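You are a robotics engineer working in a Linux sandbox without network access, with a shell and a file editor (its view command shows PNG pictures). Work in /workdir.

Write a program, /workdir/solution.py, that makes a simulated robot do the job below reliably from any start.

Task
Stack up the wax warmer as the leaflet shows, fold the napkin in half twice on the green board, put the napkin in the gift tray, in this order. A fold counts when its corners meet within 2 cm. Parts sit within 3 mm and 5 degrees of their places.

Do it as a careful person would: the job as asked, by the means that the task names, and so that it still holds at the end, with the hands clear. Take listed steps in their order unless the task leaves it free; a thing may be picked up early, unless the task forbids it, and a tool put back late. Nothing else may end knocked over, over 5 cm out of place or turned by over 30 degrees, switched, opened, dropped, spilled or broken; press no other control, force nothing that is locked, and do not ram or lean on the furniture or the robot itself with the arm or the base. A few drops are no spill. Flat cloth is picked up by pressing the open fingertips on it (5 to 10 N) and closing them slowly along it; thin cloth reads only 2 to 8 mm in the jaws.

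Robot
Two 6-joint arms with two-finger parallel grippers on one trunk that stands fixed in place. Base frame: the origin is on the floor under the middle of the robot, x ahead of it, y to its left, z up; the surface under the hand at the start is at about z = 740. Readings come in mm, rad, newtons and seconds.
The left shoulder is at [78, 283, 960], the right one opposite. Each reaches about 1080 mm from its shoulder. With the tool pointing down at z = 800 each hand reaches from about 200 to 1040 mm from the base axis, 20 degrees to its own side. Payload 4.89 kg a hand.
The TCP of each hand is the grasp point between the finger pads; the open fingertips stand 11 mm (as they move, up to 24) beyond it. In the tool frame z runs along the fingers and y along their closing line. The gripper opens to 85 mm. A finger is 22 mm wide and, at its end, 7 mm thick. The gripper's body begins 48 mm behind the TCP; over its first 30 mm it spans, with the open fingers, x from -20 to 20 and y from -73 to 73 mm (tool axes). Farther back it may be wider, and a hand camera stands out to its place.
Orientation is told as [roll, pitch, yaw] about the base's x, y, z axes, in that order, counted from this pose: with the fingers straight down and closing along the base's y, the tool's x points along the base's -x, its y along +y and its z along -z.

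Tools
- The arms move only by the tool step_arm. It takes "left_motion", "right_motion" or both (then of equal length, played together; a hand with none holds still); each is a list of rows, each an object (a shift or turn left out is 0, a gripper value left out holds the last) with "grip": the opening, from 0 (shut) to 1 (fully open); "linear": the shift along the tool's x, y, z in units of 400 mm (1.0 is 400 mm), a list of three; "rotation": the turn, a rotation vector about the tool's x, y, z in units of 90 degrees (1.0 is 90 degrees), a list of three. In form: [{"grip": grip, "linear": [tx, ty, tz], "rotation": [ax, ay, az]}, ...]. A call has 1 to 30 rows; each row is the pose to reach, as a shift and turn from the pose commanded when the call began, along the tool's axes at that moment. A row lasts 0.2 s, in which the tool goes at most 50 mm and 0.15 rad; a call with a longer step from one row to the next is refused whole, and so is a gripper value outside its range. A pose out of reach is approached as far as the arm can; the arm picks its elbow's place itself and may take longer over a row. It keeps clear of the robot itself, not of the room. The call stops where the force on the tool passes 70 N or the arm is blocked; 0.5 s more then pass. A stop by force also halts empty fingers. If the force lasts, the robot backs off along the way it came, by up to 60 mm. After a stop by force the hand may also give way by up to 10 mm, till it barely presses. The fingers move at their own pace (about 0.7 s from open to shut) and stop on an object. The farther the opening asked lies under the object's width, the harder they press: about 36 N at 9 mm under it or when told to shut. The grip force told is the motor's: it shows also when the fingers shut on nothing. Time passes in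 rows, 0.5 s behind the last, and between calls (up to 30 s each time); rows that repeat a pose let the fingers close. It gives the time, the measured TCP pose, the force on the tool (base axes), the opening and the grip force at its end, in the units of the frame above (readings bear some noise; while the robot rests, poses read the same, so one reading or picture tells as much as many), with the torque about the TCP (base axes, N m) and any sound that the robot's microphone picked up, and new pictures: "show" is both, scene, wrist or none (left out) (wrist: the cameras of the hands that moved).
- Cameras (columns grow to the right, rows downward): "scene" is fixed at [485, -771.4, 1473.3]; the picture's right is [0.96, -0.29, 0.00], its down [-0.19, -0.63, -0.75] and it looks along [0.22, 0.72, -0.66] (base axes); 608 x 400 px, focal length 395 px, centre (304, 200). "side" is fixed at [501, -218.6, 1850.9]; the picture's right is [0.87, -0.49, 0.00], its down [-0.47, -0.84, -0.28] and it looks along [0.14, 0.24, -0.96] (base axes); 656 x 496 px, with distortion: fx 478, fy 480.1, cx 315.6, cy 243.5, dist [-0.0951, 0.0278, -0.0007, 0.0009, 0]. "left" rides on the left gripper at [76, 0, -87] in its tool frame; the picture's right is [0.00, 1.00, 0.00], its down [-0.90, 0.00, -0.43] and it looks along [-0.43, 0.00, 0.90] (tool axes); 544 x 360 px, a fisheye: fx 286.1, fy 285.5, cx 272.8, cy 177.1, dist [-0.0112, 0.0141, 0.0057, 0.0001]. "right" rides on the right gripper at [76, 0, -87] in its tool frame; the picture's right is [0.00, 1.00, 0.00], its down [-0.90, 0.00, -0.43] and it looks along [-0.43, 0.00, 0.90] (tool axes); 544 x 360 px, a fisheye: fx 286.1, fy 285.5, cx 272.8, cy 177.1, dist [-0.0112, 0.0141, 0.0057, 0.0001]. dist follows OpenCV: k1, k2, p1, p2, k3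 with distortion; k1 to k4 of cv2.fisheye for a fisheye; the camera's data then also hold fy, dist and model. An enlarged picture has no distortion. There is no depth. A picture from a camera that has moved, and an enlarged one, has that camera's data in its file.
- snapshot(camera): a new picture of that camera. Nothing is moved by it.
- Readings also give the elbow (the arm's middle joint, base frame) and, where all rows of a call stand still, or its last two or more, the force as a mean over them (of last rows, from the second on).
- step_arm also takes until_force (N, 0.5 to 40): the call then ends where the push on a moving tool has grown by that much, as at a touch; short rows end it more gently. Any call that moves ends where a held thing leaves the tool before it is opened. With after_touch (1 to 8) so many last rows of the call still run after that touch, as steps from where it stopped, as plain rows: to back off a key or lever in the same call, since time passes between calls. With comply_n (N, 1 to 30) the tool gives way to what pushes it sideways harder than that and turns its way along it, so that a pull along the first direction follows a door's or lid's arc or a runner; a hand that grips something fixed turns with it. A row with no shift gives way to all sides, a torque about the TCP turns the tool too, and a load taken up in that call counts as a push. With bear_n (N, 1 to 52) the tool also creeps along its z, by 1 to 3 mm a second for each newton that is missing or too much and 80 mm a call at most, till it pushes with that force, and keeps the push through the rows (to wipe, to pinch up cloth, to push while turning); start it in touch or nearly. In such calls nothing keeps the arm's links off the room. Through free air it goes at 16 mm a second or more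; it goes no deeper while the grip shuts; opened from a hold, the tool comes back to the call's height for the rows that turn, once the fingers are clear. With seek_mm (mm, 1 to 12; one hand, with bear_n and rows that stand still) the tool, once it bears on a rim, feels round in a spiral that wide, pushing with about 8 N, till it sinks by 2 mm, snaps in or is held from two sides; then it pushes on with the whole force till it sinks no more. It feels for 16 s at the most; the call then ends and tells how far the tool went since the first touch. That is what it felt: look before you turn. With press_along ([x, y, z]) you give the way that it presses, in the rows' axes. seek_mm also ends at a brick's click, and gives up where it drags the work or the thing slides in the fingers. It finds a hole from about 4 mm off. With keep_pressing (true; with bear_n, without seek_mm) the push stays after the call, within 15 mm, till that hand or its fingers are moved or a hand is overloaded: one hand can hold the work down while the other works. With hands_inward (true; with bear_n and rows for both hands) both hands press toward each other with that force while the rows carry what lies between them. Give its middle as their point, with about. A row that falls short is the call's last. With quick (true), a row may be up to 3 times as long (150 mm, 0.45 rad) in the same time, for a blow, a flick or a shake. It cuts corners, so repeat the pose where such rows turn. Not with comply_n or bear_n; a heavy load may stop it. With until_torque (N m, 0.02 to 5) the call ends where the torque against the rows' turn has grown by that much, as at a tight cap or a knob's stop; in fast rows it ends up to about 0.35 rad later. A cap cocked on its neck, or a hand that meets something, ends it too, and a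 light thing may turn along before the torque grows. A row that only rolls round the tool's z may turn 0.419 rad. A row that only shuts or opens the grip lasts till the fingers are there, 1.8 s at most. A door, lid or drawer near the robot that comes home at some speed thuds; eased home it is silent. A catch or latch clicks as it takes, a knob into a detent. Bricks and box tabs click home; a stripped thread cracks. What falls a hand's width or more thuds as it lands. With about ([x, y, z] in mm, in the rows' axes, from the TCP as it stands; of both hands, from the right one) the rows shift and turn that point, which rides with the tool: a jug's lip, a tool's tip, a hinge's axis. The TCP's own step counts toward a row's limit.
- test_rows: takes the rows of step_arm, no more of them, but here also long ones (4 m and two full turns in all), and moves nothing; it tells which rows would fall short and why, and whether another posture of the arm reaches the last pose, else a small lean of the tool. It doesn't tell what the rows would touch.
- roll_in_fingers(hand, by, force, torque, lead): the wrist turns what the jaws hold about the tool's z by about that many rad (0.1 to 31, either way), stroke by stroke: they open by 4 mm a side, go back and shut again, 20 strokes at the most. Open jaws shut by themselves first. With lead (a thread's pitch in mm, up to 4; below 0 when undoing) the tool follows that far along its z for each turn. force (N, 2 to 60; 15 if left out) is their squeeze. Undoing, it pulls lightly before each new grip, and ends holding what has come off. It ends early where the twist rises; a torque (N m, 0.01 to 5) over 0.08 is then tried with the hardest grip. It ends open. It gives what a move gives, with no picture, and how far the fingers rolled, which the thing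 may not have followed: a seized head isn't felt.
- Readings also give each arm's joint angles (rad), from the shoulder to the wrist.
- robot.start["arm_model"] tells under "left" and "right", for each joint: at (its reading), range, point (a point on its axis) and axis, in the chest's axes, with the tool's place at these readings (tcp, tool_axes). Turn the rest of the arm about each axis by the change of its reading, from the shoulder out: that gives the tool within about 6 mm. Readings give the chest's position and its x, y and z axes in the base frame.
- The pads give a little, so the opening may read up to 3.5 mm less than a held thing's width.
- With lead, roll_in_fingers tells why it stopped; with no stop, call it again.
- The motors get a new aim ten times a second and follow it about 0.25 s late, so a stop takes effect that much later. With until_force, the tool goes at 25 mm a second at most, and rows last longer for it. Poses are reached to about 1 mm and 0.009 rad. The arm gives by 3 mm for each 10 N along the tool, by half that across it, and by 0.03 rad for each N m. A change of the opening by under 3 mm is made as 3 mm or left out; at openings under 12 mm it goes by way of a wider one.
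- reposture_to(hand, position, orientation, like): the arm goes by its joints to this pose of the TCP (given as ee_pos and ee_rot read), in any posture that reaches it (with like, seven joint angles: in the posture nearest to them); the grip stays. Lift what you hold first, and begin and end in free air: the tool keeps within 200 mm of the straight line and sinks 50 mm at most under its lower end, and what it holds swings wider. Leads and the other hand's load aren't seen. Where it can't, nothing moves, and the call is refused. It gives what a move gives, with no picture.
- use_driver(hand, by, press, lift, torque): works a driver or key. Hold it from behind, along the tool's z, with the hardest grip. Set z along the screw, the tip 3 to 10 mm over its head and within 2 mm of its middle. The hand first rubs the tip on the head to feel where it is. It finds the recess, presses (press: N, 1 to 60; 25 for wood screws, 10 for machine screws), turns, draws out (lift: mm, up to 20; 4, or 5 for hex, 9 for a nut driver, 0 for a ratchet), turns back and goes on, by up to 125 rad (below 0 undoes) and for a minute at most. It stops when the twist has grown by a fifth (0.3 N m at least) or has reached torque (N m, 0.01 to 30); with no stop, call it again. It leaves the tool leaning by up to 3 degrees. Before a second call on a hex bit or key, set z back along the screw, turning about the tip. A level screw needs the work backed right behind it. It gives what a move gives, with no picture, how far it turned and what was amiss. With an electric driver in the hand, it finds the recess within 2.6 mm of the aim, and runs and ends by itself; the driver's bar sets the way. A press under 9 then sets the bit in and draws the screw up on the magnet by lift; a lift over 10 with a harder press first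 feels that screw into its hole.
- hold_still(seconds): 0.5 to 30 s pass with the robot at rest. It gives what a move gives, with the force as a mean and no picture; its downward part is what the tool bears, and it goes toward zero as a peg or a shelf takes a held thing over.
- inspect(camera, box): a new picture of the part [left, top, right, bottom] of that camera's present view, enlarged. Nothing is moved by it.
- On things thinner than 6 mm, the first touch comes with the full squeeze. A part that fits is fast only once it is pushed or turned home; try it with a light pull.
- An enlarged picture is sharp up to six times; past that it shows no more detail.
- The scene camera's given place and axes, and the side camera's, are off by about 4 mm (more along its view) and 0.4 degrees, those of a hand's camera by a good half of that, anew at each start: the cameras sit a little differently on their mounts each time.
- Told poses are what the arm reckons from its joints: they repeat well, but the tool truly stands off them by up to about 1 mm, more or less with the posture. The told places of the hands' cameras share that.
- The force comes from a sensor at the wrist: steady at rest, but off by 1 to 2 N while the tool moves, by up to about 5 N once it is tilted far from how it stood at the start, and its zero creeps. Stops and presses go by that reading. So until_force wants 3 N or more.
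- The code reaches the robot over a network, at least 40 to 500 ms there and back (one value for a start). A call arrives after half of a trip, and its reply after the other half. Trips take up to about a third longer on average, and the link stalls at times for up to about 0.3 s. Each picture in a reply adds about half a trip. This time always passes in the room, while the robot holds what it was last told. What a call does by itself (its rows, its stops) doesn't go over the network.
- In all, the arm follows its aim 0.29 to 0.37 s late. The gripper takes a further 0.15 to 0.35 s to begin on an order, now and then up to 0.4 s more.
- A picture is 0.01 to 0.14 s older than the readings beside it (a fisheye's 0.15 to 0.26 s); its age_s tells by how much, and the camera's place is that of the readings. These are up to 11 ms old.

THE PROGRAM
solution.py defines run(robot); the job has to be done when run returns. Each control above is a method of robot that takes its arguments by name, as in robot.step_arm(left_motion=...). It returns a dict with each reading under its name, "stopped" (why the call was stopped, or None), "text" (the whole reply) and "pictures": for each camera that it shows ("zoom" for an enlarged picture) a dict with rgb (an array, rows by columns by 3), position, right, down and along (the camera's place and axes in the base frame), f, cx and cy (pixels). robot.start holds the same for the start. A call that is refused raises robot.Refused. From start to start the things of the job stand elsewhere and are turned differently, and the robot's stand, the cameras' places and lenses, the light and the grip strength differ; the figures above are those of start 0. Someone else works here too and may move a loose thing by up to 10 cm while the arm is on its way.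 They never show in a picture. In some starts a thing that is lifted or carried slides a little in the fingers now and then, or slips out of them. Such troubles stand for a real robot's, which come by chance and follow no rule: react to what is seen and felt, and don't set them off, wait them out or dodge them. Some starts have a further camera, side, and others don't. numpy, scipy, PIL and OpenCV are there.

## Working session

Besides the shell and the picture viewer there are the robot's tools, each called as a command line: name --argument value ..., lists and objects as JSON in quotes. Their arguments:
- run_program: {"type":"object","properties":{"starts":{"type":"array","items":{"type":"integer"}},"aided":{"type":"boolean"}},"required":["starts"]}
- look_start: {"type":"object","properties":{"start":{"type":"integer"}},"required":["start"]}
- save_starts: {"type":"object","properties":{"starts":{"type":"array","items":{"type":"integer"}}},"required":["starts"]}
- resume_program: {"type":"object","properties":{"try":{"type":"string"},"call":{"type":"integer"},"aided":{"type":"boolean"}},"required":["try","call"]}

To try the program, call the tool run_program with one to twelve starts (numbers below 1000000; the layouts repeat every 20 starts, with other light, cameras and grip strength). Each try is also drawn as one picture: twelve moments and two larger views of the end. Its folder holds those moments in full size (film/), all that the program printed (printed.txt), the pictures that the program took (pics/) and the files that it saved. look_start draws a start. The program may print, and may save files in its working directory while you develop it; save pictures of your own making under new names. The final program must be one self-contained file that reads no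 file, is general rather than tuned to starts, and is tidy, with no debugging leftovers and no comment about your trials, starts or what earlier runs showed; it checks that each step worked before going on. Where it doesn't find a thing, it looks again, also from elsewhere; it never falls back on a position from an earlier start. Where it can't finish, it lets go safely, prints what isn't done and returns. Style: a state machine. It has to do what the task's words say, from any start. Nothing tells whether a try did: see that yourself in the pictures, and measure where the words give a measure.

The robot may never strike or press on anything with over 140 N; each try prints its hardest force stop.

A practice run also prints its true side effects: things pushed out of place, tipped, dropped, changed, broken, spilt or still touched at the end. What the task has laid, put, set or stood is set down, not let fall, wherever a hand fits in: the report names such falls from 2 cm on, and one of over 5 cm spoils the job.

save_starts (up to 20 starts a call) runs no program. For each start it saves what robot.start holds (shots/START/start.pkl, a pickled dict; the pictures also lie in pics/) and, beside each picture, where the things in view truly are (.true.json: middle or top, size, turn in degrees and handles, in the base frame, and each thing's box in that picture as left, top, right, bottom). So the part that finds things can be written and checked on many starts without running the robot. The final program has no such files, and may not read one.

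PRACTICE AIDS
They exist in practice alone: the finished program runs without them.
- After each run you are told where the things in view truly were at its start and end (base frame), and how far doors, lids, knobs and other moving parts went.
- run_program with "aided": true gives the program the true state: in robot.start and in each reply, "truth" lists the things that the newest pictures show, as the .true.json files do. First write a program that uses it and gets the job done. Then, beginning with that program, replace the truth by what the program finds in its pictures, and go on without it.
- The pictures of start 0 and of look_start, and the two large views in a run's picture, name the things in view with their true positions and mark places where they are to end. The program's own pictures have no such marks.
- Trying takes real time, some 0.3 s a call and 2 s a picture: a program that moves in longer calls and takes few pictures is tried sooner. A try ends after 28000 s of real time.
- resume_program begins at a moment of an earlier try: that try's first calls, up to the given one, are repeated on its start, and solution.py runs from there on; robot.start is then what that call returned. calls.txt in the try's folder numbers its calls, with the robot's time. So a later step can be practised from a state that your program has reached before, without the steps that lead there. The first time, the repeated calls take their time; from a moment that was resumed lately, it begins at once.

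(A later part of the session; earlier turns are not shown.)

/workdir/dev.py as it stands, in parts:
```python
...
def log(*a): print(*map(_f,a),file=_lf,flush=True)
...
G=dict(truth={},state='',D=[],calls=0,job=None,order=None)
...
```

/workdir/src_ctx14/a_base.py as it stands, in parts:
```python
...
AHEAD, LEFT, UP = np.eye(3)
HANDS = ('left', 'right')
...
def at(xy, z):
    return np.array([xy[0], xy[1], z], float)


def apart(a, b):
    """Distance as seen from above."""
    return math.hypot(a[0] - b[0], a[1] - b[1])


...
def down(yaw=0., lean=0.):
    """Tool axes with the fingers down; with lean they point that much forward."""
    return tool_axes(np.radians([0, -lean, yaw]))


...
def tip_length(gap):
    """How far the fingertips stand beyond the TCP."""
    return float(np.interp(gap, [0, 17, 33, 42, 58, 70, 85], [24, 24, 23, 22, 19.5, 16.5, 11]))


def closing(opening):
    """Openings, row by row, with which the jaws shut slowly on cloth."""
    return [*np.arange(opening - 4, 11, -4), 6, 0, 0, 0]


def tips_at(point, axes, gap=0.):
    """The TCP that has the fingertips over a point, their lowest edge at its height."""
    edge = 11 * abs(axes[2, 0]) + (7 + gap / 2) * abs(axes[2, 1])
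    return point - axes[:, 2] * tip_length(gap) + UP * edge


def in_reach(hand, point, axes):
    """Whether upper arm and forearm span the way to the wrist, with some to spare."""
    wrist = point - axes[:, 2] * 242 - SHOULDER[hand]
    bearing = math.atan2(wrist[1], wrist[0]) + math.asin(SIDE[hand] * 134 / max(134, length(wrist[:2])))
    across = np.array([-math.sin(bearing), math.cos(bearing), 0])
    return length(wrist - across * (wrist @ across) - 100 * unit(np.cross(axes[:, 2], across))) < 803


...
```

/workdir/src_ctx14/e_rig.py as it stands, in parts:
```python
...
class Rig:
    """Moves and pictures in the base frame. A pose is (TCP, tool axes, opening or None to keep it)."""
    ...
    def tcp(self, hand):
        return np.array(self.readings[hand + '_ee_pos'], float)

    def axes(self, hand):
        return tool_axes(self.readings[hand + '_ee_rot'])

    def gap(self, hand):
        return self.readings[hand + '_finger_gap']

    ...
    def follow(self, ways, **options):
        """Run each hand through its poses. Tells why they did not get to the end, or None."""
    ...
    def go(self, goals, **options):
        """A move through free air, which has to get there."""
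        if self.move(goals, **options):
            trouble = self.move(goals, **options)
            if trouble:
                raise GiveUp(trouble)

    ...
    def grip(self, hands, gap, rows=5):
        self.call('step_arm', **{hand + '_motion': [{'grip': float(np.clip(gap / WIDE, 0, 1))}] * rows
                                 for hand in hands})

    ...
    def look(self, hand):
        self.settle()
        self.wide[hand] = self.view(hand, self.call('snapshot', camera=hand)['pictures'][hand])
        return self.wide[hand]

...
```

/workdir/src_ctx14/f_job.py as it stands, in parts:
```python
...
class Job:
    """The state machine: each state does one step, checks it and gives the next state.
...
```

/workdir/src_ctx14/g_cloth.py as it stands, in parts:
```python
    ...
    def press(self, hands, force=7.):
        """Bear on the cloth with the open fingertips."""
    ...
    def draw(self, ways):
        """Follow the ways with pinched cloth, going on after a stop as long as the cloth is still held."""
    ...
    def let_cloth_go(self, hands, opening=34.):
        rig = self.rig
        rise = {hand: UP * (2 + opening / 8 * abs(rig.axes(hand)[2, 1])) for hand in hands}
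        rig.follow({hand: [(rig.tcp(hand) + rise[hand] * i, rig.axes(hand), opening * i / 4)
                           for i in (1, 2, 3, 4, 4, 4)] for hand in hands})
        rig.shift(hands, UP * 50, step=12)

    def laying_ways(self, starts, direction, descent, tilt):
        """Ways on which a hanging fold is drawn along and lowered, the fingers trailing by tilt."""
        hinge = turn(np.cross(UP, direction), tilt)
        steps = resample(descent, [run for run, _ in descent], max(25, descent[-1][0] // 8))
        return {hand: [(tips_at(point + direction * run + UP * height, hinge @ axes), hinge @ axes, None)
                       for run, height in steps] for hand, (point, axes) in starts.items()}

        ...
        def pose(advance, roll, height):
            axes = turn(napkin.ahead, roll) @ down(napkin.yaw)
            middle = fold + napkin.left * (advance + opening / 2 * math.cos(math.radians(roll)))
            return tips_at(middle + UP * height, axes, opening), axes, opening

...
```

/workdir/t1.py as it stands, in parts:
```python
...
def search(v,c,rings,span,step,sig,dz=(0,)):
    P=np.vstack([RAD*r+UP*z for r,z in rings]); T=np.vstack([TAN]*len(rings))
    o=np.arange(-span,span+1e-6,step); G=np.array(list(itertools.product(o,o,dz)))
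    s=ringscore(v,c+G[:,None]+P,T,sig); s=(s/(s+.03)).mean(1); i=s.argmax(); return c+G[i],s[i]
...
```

View /workdir/view/q.png

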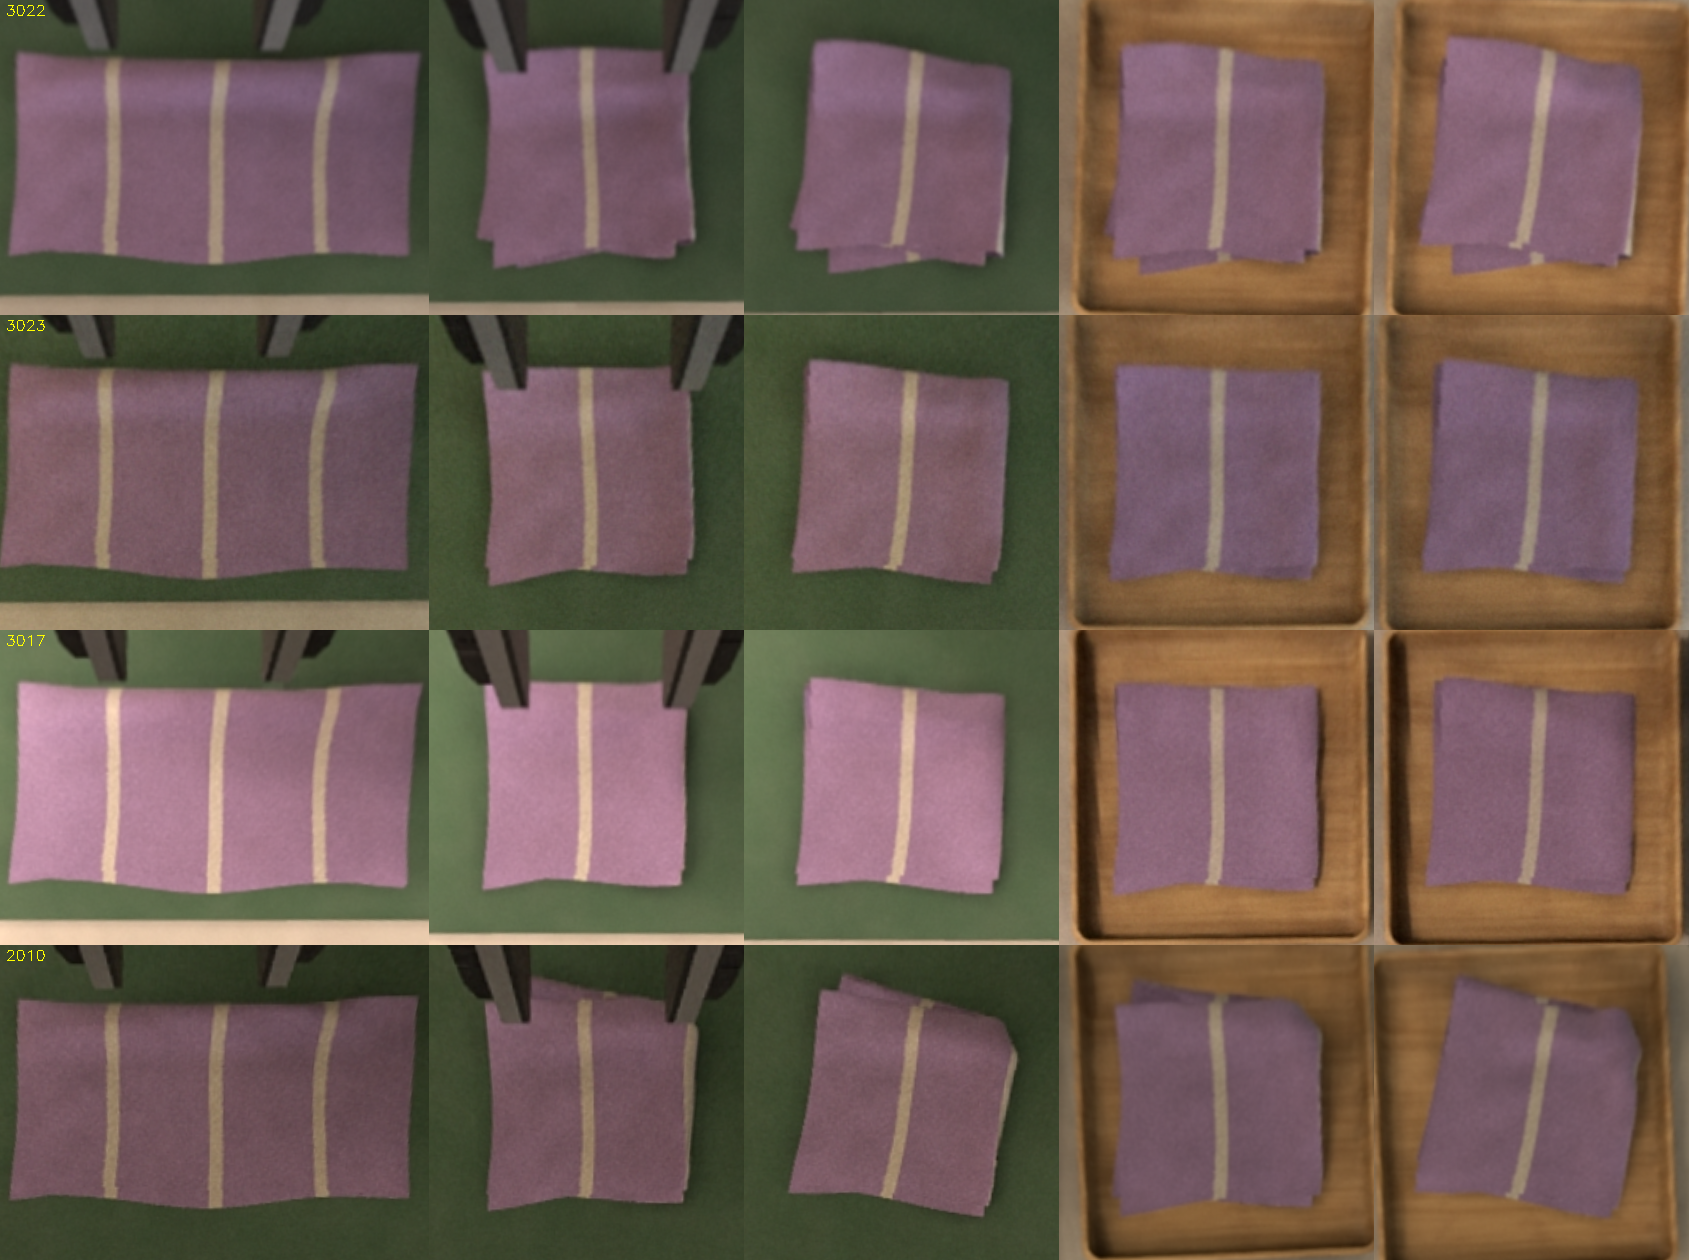

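```bash
cd /workdir && cat > solution.py <<'E'
import glob,sys
exec(''.join(open(f).read() for f in sorted(glob.glob('/workdir/src/*.py'))))
exec(open('/workdir/dev.py').read())
def note(s,tag,pics=True):
    rig=s.rig
    if pics:
        for h in HANDS: rig.look(h)
    t=G['truth'].get('napkin',{})
    log(tag,*[x for h in HANDS for x in (h,rig.tcp(h),np.array(rig.readings[h+'_wrist_force']),rig.gap(h))],t.get('own_corners'))
_fo2=Rig.follow
def fo(s,ways,**k):
    r=_fo2(s,ways,**k); log('  f',*[x for h in HANDS for x in (h,s.tcp(h),np.array(s.readings[h+'_wrist_force']),s.gap(h))]); return r
Rig.follow=fo
def find_foot(s):
    rig=s.rig; s.table=739.7; s.board=np.array([760,-70,743.7]); level=746.7; tray=np.array([684,-377,745.])
    note(s,'start')
    spots={h:(at(rig.tcp(h)+rig.axes(h)[:,2]*24,level),rig.axes(h)) for h in HANDS}
    s.press(spots); note(s,'pressed',False); opening=40
    rig.follow({hand: [(rig.tcp(hand) - rig.axes(hand)[:, 2] * (tip_length(gap) - tip_length(opening)), rig.axes(hand), gap) for gap in closing(opening)] for hand in spots})
    rig.grip(spots,0,rows=6); note(s,'pinched')
    half = apart(spots['left'][0], spots['right'][0]) / 2 + 1
    y=tray[1]+250+215; near,far=675,845; choices=[]
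    for x in np.linspace(np.clip(tray[0], near, far), near, 12):
        starts = {'right': (at((x + half, y), level - 2), down(0, -4)),'left': (at((x - half, y), level - 2), down(0, 24))}
        choices.append(s.laying_ways(starts, -LEFT, s.SECOND_DESCENT, 30))
    ways = next((ways for ways in choices if all(in_reach(hand, *pose[:2]) for hand in ways for pose in ways[hand])), choices[-1])
    for height, step in ((40, 6), (146, 12)):
        rig.go({hand: (tips_at(point + UP * height, axes), axes, None) for hand, (point, axes) in spots.items()},step=step); note(s,'lift%d'%height)
    rig.go({hand: way[0] for hand, way in ways.items()}, step=12, dwell=4); note(s,'hang')
    s.draw({hand: way[1:] for hand, way in ways.items()}); note(s,'laid')
    s.let_cloth_go(spots); note(s,'free')
    return None
Job.find_foot=find_foot
E
```

```text
(no output)
```

resume_program --try "116_start3022" --call 275 --aided true

```text
start 3022: the program ran to its end; ended at 493 s after 43 calls; force stops 0; side effects: none; picture: runs/117_start3022/film.png
truly, at the start (base frame, mm): warmer foot middle [743.0, 181.0, 750.0], turned 16.0 degrees; tealight cup middle [598.0, 156.0, 749.0], turned 165.0 degrees; tealight middle [848.0, 404.0, 756.0], turned -18.0 degrees; warmer sleeve middle [710.0, 287.0, 775.0], turned -91.0 degrees; copper collar middle [896.0, 222.0, 749.0], turned 101.0 degrees; melting dish middle [928.0, 312.0, 750.0], turned 38.0 degrees; wax tart middle [628.0, 260.0, 748.0], turned 148.0 degrees; pierced dome middle [624.0, 411.0, 760.0], turned 13.0 degrees; napkin middle [749.0, -82.0, 744.0], its own corners [[588.0, 46.0, 745.0], [619.0, -233.0, 745.0], [902.0, -206.0, 745.0], [870.0, 74.0, 745.0]], 100% lying open; green board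 top [760.0, -70.0, 744.0], turned -90.0 degrees; gift tray top [684.0, -377.0, 745.0], turned -92.0 degrees; wax tablet middle [755.0, 670.0, 789.0], turned -82.0 degrees; gift tray middle [684.0, -377.0, 751.0], turned -92.0 degrees; folded class t-shirt middle [802.0, 677.0, 771.0], turned -89.0 degrees; folded class t-shirt middle [794.0, 669.0, 750.0], turned -91.0 degrees
truly, at the end (base frame, mm): warmer foot middle [743.0, 181.0, 750.0], turned 16.0 degrees; tealight cup middle [743.0, 181.0, 758.0], turned 165.0 degrees; tealight middle [743.0, 180.0, 769.0], turned -21.0 degrees; warmer sleeve middle [742.0, 181.0, 789.0], turned -91.0 degrees; copper collar middle [743.0, 180.0, 826.0], turned 101.0 degrees; melting dish middle [743.0, 181.0, 839.0], turned 38.0 degrees; wax tart middle [744.0, 181.0, 849.0], turned 148.0 degrees; pierced dome middle [744.0, 181.0, 863.0], turned 15.0 degrees; napkin middle [678.0, -72.0, 747.0], its own corners [[604.0, -1.0, 747.0], [611.0, -12.0, 745.0], [618.0, -4.0, 745.0], [614.0, 0.0, 746.0]], 27% lying open; green board top [760.0, -70.0, 744.0], turned -90.0 degrees; gift tray top [684.0, -377.0, 745.0], turned -92.0 degrees; gift tray middle [684.0, -377.0, 751.0], turned -92.0 degrees; wax tablet middle [755.0, 670.0, 789.0], turned -82.0 degrees
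NOT DONE: stack the wax warmer
NOT DONE: fold the napkin twice
NOT DONE: put the napkin in the gift tray
```

```bash
cd /workdir; cat runs/117_start3022/log.txt | cut -c1-260; ls runs/117_start3022/pics; python3 -c "
import cv2,numpy as np,glob
F=sorted(glob.glob('runs/117_start3022/pics/*_left.png'))[-7:];R=sorted(glob.glob('runs/117_start3022/pics/*_right.png'))[-7:]
a=[cv2.imread(f) for f in F];b=[cv2.imread(f) for f in R]
cv2.imwrite('view/q.png',np.vstack([np.hstack(a[:3]),np.hstack(a[3:6]),np.hstack(b[:3]),np.hstack(b[3:6])]))"
```

```text
start left (613.7,-82.4,779.3) (-0.3,0.0,-0.3) 40.90 right (745.4,-88.0,778.0) (0.7,-0.6,0.5) 39.50 [[609.0, 62.0, 745.0], [608.0, -218.0, 746.0], [608.0, -221.0, 746.0], [613.0, 60.0, 745.0]]
  f left (614.0,-82.3,772.1) (-0.5,-0.1,-0.1) 40.90 right (745.8,-88.0,770.9) (0.6,-0.3,0.2) 39.50
  f left (614.0,-82.3,770.6) (-0.3,-0.1,0.7) 40.90 right (745.4,-88.3,768.0) (0.3,-0.2,0.3) 39.50
  f left (614.1,-82.4,770.4) (-0.6,0.9,6.0) 40.90 right (745.5,-88.2,767.7) (0.0,-0.2,4.1) 39.90
  f left (614.1,-82.4,770.4) (-0.6,0.7,6.0) 40.90 right (745.6,-88.2,767.7) (-1.0,-0.6,6.7) 39.90
pressed left (614.1,-82.4,770.4) (-0.6,0.7,6.0) 40.90 right (745.6,-88.2,767.7) (-1.0,-0.6,6.7) 39.90 [[609.0, 62.0, 745.0], [608.0, -218.0, 746.0], [609.0, -221.0, 746.0], [613.0, 60.0, 745.0]]
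  f left (613.5,-82.1,771.7) (0.6,-0.3,5.1) 2.80 right (746.2,-87.8,769.4) (0.5,0.3,5.7) 2.10
pinched left (613.5,-82.1,771.7) (0.6,-0.4,4.8) 2.80 right (746.2,-87.8,769.4) (0.5,0.3,5.8) 2.10 [[611.0, 47.0, 745.0], [610.0, -208.0, 747.0], [609.0, -207.0, 745.0], [616.0, 43.0, 745.0]]
  f left (613.6,-82.3,810.1) (-0.5,0.0,-0.7) 2.80 right (745.2,-87.7,808.5) (0.4,-0.5,-0.4) 2.10
lift40 left (613.6,-82.3,810.1) (-0.3,-0.4,-0.6) 2.80 right (745.3,-87.7,808.5) (0.4,-0.4,-0.3) 2.10 [[607.0, 31.0, 745.0], [607.0, -191.0, 747.0], [607.0, -192.0, 746.0], [612.0, 28.0, 745.0]]
  f left (613.7,-82.7,919.0) (-0.7,0.4,-0.4) 2.80 right (744.7,-88.5,917.1) (0.8,0.0,0.0) 2.10
lift146 left (613.7,-82.6,919.0) (-0.6,0.7,-0.8) 2.80 right (744.7,-88.5,917.3) (0.8,0.0,0.1) 2.10 [[601.0, -67.0, 770.0], [613.0, -85.0, 773.0], [617.0, -86.0, 765.0], [610.0, -83.0, 766.0]]
  f left (613.5,76.7,911.4) (0.7,-0.5,-0.4) 2.80 right (746.7,75.8,909.5) (0.4,-0.7,1.0) 2.10
hang left (613.5,76.7,911.4) (0.8,-0.6,-0.9) 2.80 right (746.7,75.8,909.5) (0.0,-0.7,0.9) 2.10 [[602.0, 106.0, 767.0], [611.0, 81.0, 767.0], [617.0, 84.0, 761.0], [614.0, 99.0, 762.0]]
  f left (613.3,-137.9,780.4) (0.2,0.3,-0.8) 2.80 right (746.1,-138.6,779.6) (0.8,-0.1,1.4) 2.10
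laid left (613.3,-137.9,780.4) (0.0,0.2,-0.5) 2.80 right (746.2,-138.5,779.7) (0.8,-0.1,1.5) 2.10 [[603.0, -1.0, 747.0], [611.0, -12.0, 745.0], [618.0, -4.0, 745.0], [614.0, 1.0, 746.0]]
  f left (613.6,-138.0,797.0) (-0.1,-0.4,-0.9) 34.30 right (746.7,-139.0,795.9) (1.0,-0.2,0.8) 33.60
  f left (613.5,-137.9,847.0) (-0.4,-0.2,-0.6) 34.30 right (746.7,-138.6,846.2) (0.6,0.0,0.5) 33.60
free left (613.5,-137.9,847.1) (-0.4,0.0,-0.6) 34.30 right (746.7,-138.4,846.3) (0.6,0.1,0.7) 33.60 [[604.0, -1.0, 747.0], [611.0, -12.0, 745.0], [618.0, -4.0, 745.0], [614.0, 0.0, 746.0]]
  f left (613.0,-138.0,934.3) (0.1,0.0,-0.8) 34.30 right (746.6,-138.4,846.3) (0.2,0.2,0.8) 33.60
  f left (613.0,-138.0,934.1) (0.2,0.0,-1.0) 34.30 right (746.6,-138.4,934.2) (0.7,-0.1,0.9) 33.60
  f left (480.6,440.3,1009.0) (-0.5,-0.1,-0.5) 85.00 right (479.2,-438.4,1011.0) (0.4,-0.4,0.1) 84.70
END None None cpu 2.68
317_left.json
317_left.png
319_right.json
319_right.png
328_left.json
328_left.png
330_right.json
330_right.png
333_left.json
333_left.png
335_right.json
335_right.png
338_left.json
338_left.png
340_right.json
340_right.png
343_left.json
343_left.png
345_right.json
345_right.png
349_left.json
349_left.png
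351_right.json
351_right.png
355_left.json
355_left.png
357_right.json
357_right.png
```

View /workdir/view/q.png

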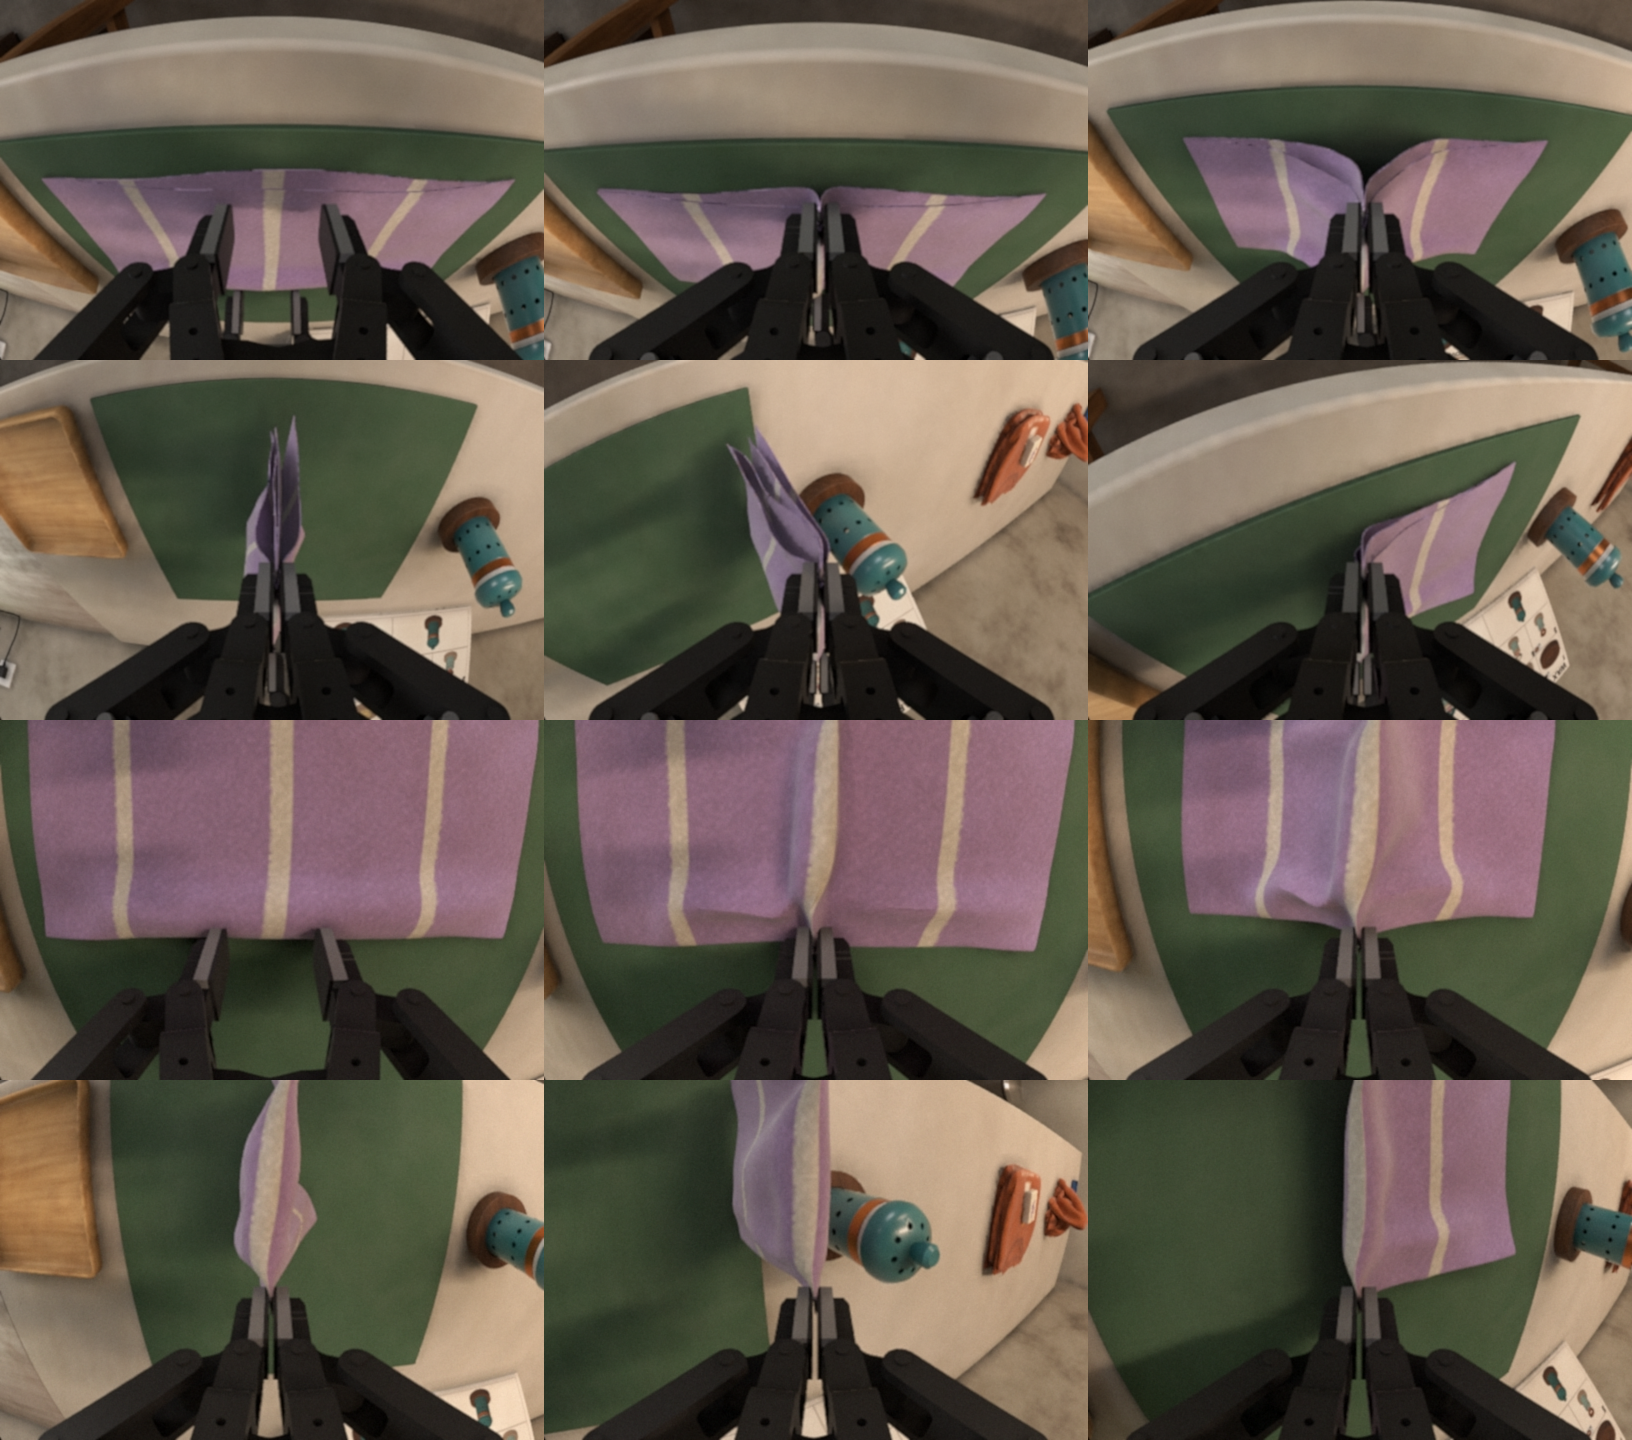

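```bash
cd /workdir && cp solution.py exp275.py && python3 - <<'E'
s=open('solution.py').read()
a=s.index("    s.press(spots)"); b=s.index("    half = apart")
s=s[:a]+s[b:]
open('solution.py','w').write(s)
E
cp solution.py exp281.py
```

```text
(no output)
```

resume_program --try "116_start3022" --call 281 --aided true

```text
start 3022: the program ran to its end; ended at 486 s after 33 calls; force stops 0; side effects: none; picture: runs/118_start3022/film.png
truly, at the start (base frame, mm): warmer foot middle [743.0, 181.0, 750.0], turned 16.0 degrees; tealight cup middle [598.0, 156.0, 749.0], turned 165.0 degrees; tealight middle [848.0, 404.0, 756.0], turned -18.0 degrees; warmer sleeve middle [710.0, 287.0, 775.0], turned -91.0 degrees; copper collar middle [896.0, 222.0, 749.0], turned 101.0 degrees; melting dish middle [928.0, 312.0, 750.0], turned 38.0 degrees; wax tart middle [628.0, 260.0, 748.0], turned 148.0 degrees; pierced dome middle [624.0, 411.0, 760.0], turned 13.0 degrees; napkin middle [749.0, -82.0, 744.0], its own corners [[588.0, 46.0, 745.0], [619.0, -233.0, 745.0], [902.0, -206.0, 745.0], [870.0, 74.0, 745.0]], 100% lying open; green board top [760.0, -70.0, 744.0], turned -90.0 degrees; gift tray top [684.0, -377.0, 745.0], turned -92.0 degrees; wax tablet middle [755.0, 670.0, 789.0], turned -82.0 degrees; gift tray middle [684.0, -377.0, 751.0], turned -92.0 degrees; folded class t-shirt middle [802.0, 677.0, 771.0], turned -89.0 degrees; folded class t-shirt middle [794.0, 669.0, 750.0], turned -91.0 degrees
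truly, at the end (base frame, mm): warmer foot middle [743.0, 181.0, 750.0], turned 16.0 degrees; warmer sleeve middle [742.0, 181.0, 789.0], turned -91.0 degrees; copper collar middle [743.0, 180.0, 826.0], turned 101.0 degrees; melting dish middle [743.0, 181.0, 839.0], turned 38.0 degrees; pierced dome middle [744.0, 181.0, 863.0], turned 15.0 degrees; napkin middle [676.0, -74.0, 748.0], its own corners [[600.0, -7.0, 747.0], [617.0, -37.0, 744.0], [617.0, -5.0, 745.0], [616.0, 1.0, 745.0]], 27% lying open; green board top [760.0, -70.0, 744.0], turned -90.0 degrees; gift tray top [684.0, -377.0, 745.0], turned -92.0 degrees; gift tray middle [684.0, -377.0, 751.0], turned -92.0 degrees; wax tablet middle [755.0, 670.0, 789.0], turned -82.0 degrees
NOT DONE: stack the wax warmer
NOT DONE: fold the napkin twice
NOT DONE: put the napkin in the gift tray
```

```bash
cd /workdir; grep -v "^  f" runs/118_start3022/log.txt | cut -c1-260; python3 -c "
import cv2,numpy as np,glob
F=sorted(glob.glob('runs/118_start3022/pics/*_left.png'))[-6:];R=sorted(glob.glob('runs/118_start3022/pics/*_right.png'))[-6:]
a=[cv2.imread(f) for f in F];b=[cv2.imread(f) for f in R]
cv2.imwrite('view/q.png',np.vstack([np.hstack(a[:3]),np.hstack(a[3:6]),np.hstack(b[:3]),np.hstack(b[3:6])]))"
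```

```text
start left (613.3,-81.8,772.0) (-0.5,1.0,6.3) 10.80 right (745.8,-87.1,769.3) (0.2,0.7,5.5) 2.10 [[614.0, 49.0, 746.0], [601.0, -193.0, 747.0], [602.0, -193.0, 746.0], [618.0, 45.0, 745.0]]
lift40 left (613.2,-81.5,809.5) (-0.2,-0.1,-0.8) 10.50 right (745.3,-88.0,808.3) (0.6,-0.2,-0.3) 2.10 [[612.0, 36.0, 746.0], [596.0, -176.0, 746.0], [597.0, -178.0, 746.0], [616.0, 32.0, 745.0]]
lift146 left (613.2,-82.4,919.4) (-0.3,-0.2,-1.1) 10.50 right (746.4,-87.9,917.9) (0.1,-0.1,-0.5) 2.10 [[607.0, -74.0, 766.0], [608.0, -84.0, 784.0], [605.0, -84.0, 778.0], [612.0, -76.0, 766.0]]
hang left (613.7,77.0,912.2) (-0.1,-0.5,-0.8) 2.80 right (746.5,75.9,909.4) (0.8,-0.9,1.4) 2.10 [[599.0, 109.0, 773.0], [604.0, 83.0, 778.0], [615.0, 90.0, 763.0], [615.0, 107.0, 762.0]]
laid left (612.1,-137.7,780.2) (-0.3,0.5,0.0) 2.80 right (746.6,-138.4,779.5) (0.7,0.1,1.2) 2.10 [[600.0, -7.0, 747.0], [617.0, -37.0, 744.0], [617.0, -4.0, 745.0], [616.0, 1.0, 745.0]]
free left (612.5,-138.0,846.8) (0.0,0.0,-0.9) 33.90 right (746.6,-138.5,846.1) (1.0,-0.2,0.4) 33.60 [[600.0, -7.0, 747.0], [617.0, -37.0, 744.0], [617.0, -5.0, 745.0], [616.0, 1.0, 745.0]]
END None None cpu 1.52
```

View /workdir/view/q.png

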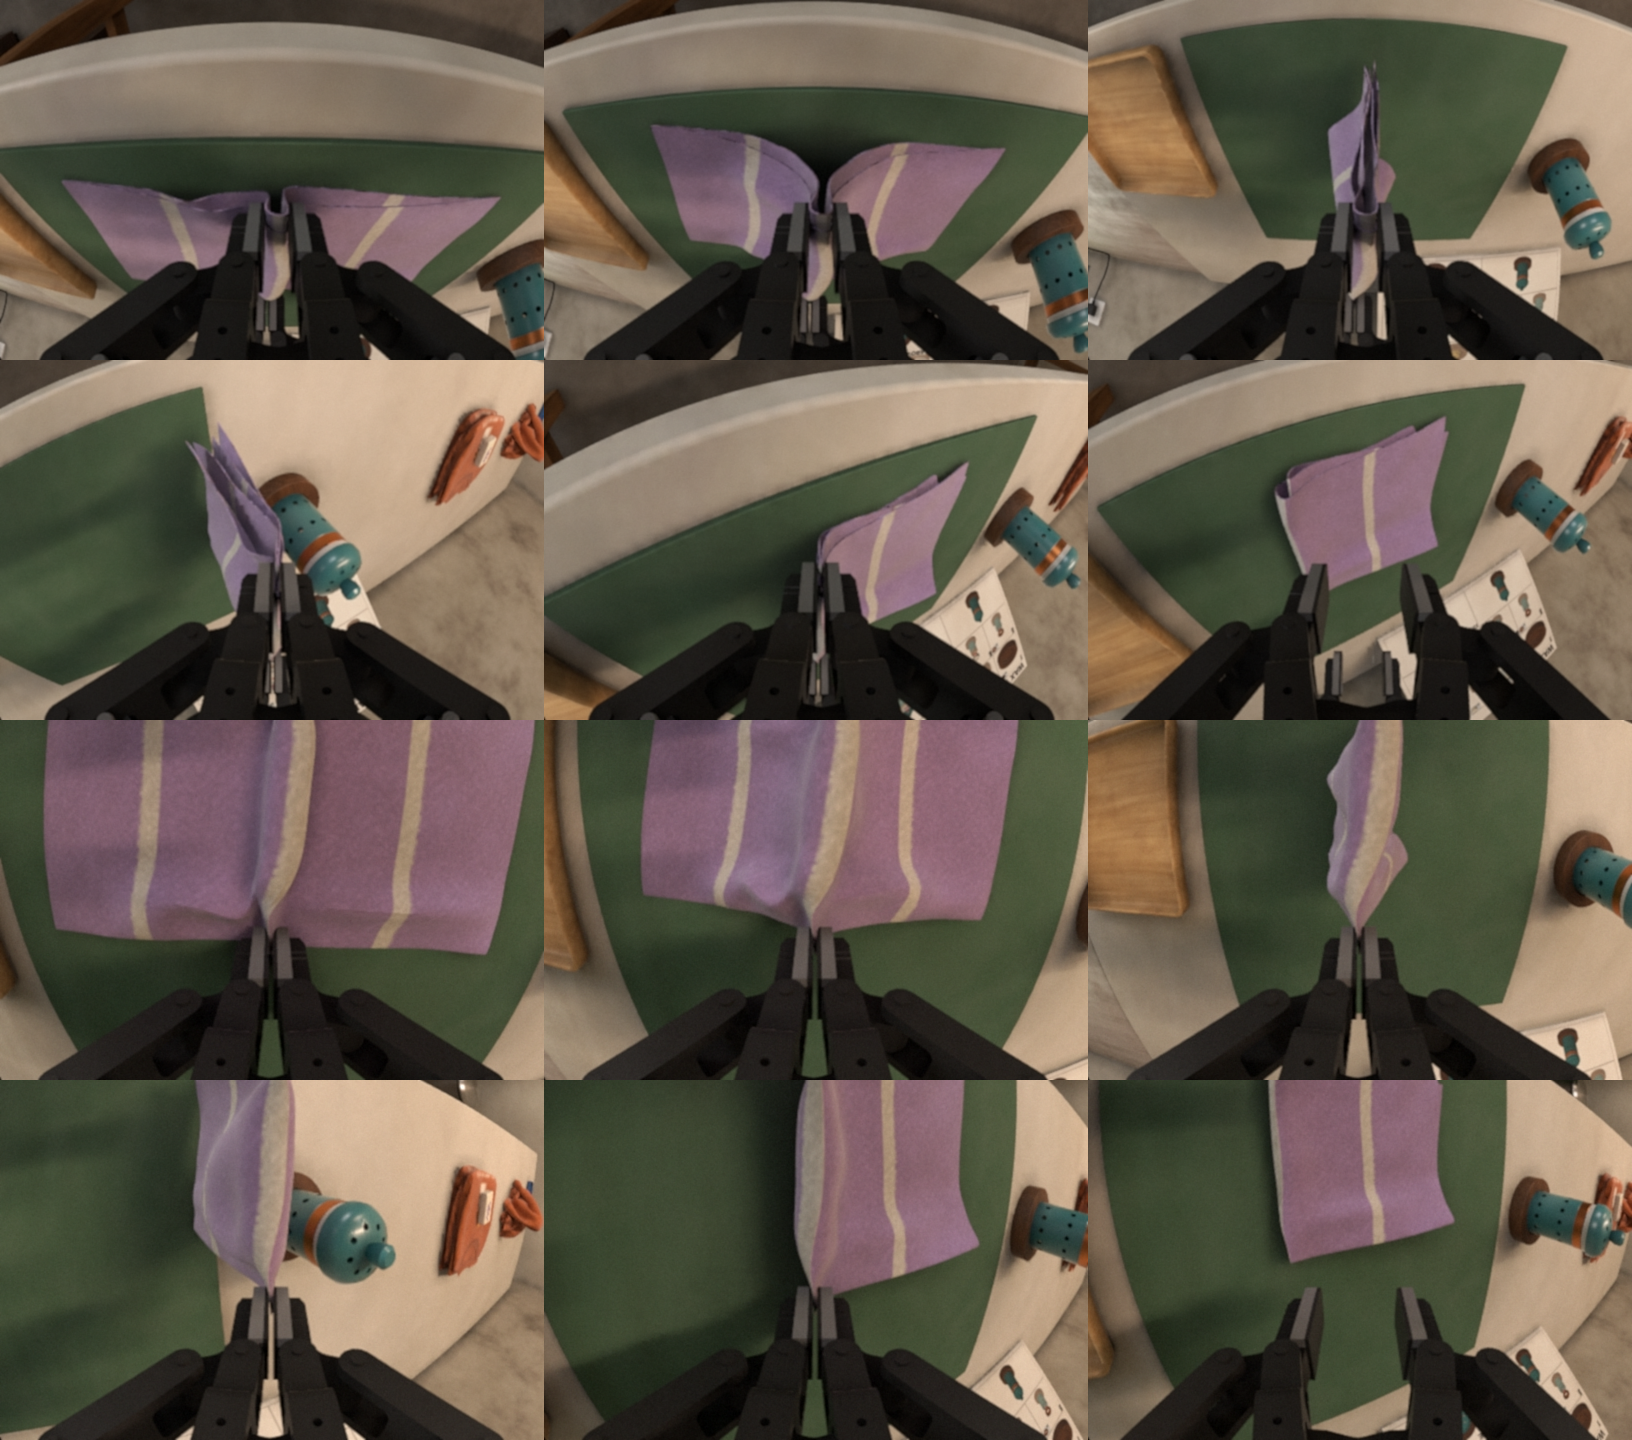

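```bash
cd /workdir && cat > t33.py <<'E'
import glob,re,sys
for f in sorted(glob.glob('runs/*/log.txt'),key=lambda f:int(f.split('/')[1].split('_')[0])):
    n=int(f.split('/')[1].split('_')[0])
    if n<int(sys.argv[1]): continue
    L=open(f).read().split('\n'); out=[]; st=''
    for l in L:
        if l and not l.startswith((' ','GAP','REL','F1')): st=l.split()[0]
        if l.startswith('GAP') and st in('first_fold','second_fold'): out.append(st[0]+':'+l[4:])
        if l.startswith('F1'): out.append(l[3:])
        if l.startswith('REL'): out.append(re.search(r'max (\d+)',l).group(1))
    if any(o.startswith('s:') for o in out): print(f.split('/')[1],' '.join(out))
E
python3 t33.py 98
```

```text
099_start1147 (-4,3) (0,4) s:2.90 5.70 18 12
100_start1147 (-4,3) (0,4) s:2.10 6.00 25 10
101_start1147 (-4,3) (0,4) s:5.20 6.50 20 15
102_start1153 f:2.10 2.10 (-8,1) (-1,2) s:2.30 2.90 18 11 12 11 11
102_start1142 f:2.00 2.00 (-6,3) (-1,4) s:2.40 5.20 36 23 23 22 22
102_start1147 f:2.10 2.10 (-4,4) (-1,4) s:4.70 5.70 19 15 16 15 15
102_start1155 f:1.90 1.90 (-4,3) (-4,3) s:4.10 6.00 19 16 16 13 13
102_start1151 f:1.90 1.90 (-5,3) (0,3) s:3.60 4.80 18 10 22 32 32
102_start1157 f:2.00 2.00 (-9,3) (-4,1) s:4.30 2.40 40 30 31 45 45
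102_start1154 f:2.00 2.00 (-6,3) (1,2) s:2.90 6.00 18 14 22 24 24
102_start1144 f:2.00 2.00 (-4,2) (-1,2) s:4.40 3.60 18 13 12 12 12
103_start1157 s:2.00 4.30
105_start1149 f:2.10 2.10 (-7,3) (-2,2) s:2.30 6.80 20 16 25 26 24 18 18
105_start1154 f:2.00 2.00 (-4,2) (-1,3) s:2.90 4.00 16 14 15 14 14 14 15 14 14 14 15 11 11
105_start1157 f:2.00 2.00 (-8,2) (-1,1) s:2.40 4.10 19 13 14 12 12
105_start1151 f:1.90 1.90 (-4,3) (0,3) s:2.40 5.30 16 13 13 13 13 13 12 13 13 13 13 10 10
105_start1142 f:2.00 2.00 (-4,2) (-1,2) s:2.40 5.20 18 15 14 13 13
105_start1156 f:2.00 2.00 (-5,2) (-1,2) s:2.30 6.40 19 14 14 14 14 14 14 14 14 14 14 14 14
105_start1144 f:2.00 2.00 (-6,3) (-1,2) s:4.80 5.60 17 15 15 15 15 15 15 15 14 14 14 12 12
105_start1153 f:2.10 2.10 (-6,2) (0,3) s:3.90 4.70 18 15 14 12 12
106_start1154 f:2.00 3.60 (-5,2) (0,3) s:7.50 5.20 37 27 27 30 30
106_start1145 f:2.00 2.00 (-6,4) (-2,2) s:2.30 4.00 18 13 13 11 11
106_start1151 f:1.90 1.90 (-7,4) (-1,3) s:2.40 4.80 23 15 16 13 13
106_start1143 f:2.00 2.00 (-5,3) (-1,3) s:2.30 5.90 19 13 13 12 12
106_start1146 f:5.50 2.00 (-7,3) (-1,2) s:4.90 5.20 22 16 17 14 14
106_start1142 f:2.00 2.00 (-4,3) (-1,3) s:2.40 4.80 21 16 18 15 15
106_start1149 f:2.10 2.10 (-4,2) (-1,3) s:2.90 3.60 19 15 16 13 13
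106_start1140 f:1.90 1.90 (-6,3) (0,2) s:5.30 5.30 46 39 39 27 27
108_start1143 f:2.00 2.00 (-5,3) (1,2) s:2.30 2.70 46 21 21 19 19
108_start1155 f:1.90 1.90 (-7,2) (0,2) s:6.50 2.90 18 20 20 24 24
108_start1145 f:2.00 2.00 (-6,3) (-1,3) s:2.30 4.00 33 23 22 21 21
108_start1141 f:2.10 2.10 (-3,4) (-5,5) s:4.80 4.80 19 16 15 13 13
108_start1147 f:6.00 2.10 (-6,2) (-1,3) s:1.60 6.50 20 24 27 31 31
108_start1158 f:2.00 2.00 (-5,3) (-3,3) s:5.20 5.60 23 22 22 31 31
108_start1150 f:1.90 1.90 (-6,3) (-1,2) s:1.50 4.80 25 25 24 31 31
108_start1148 f:1.90 1.90 (-5,2) (-1,3) s:2.40 5.10 19 15 15 13 13
108_start1159 f:2.00 2.00 (-4,3) (-1,4) s:4.10 5.10 18 23 23 25 25
108_start1140 f:1.90 1.90 (-5,1) (-1,3) s:4.10 4.80 19 14 14 13 13
108_start1152 f:2.00 2.00 (-5,2) (-1,3) s:4.00 6.00 18 19 18 22 22
108_start1154 f:2.00 2.00 (-6,2) (1,2) s:5.20 5.20 17 15 14 12 12
111_start1167 f:2.00 2.00 (-6,4) (-3,3) s:2.00 2.50 17 11 13 11 11
111_start1168 f:2.10 2.10 (-4,3) (-1,3) s:2.10 5.10 21 17 17 13 13
111_start1166 f:1.90 1.90 (-4,3) (-1,3) s:1.90 6.70 22 20 21 18 18
111_start1160 f:2.00 2.00 (-4,3) (0,3) s:2.30 2.90 17 11 12 9 9
111_start1162 f:1.90 1.90 (-5,3) (-1,3) s:1.90 5.70 16 13 13 9 9
111_start1161 f:6.10 2.20 (-7,3) (1,3) s:2.50 6.80 19 15 15 11 11
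111_start1163 f:5.20 1.90 (-6,3) (-1,3) s:2.20 5.90 18 13 14 11 11
111_start1164 f:2.20 2.20 (-4,2) (0,3) s:3.60 2.90 16 13 12 8 8
111_start1165 f:2.00 2.00 (-4,3) (-1,3) s:3.60 5.60 17 12 13 13 13
111_start1170 f:4.00 5.20 (-6,3) (1,2) s:4.00 6.40 19 14 15 14 14
111_start1171 f:1.90 1.90 (-4,3) (0,3) s:1.90 2.40 20 12 13 9 9
111_start1169 f:2.00 2.00 (-5,3) (-1,3) s:1.20 3.60 16 24 24 35 35
112_start1181 f:2.00 2.00 (-6,3) (-4,3) s:1.60 2.00 23 21 22 15 15
112_start1173 f:1.90 1.90 (-8,3) (0,2) s:1.90 3.10 16 12 12 11 11
112_start1175 f:2.10 2.10 (-9,2) (0,2) s:2.10 2.90 17 14 14 12 12
112_start1169 f:2.00 4.40 (-5,3) (0,3) s:3.60 4.00 20 16 16 15 15
112_start1177 f:5.10 2.10 (-6,2) (1,2) s:2.40 6.30 19 12 13 11 11
112_start1178 f:2.00 2.00 (-8,3) (-1,2) s:2.00 5.30 18 11 12 10 10
112_start1176 f:2.10 2.10 (-5,4) (-4,3) s:2.10 2.40 37 30 32 11 11
112_start1179 f:4.40 2.10 (-5,2) (0,3) s:4.00 6.10 18 16 15 11 11
112_start1171 f:1.90 1.90 (-7,3) (-3,3) s:1.90 2.40 18 12 12 11 11
112_start1180 f:2.10 2.10 (-13,2) (-1,1) s:2.10 2.30 21 13 12 10 10
112_start1174 f:2.00 2.00 (-8,3) (0,2) s:2.00 2.80 18 13 13 11 11
112_start1172 f:4.40 2.00 (-7,3) (0,2) s:2.40 4.80 20 12 12 11 11
114_start2010 f:1.90 1.90 (-6,3) (-1,2) s:1.90 2.50 16 13 14 10 10
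```

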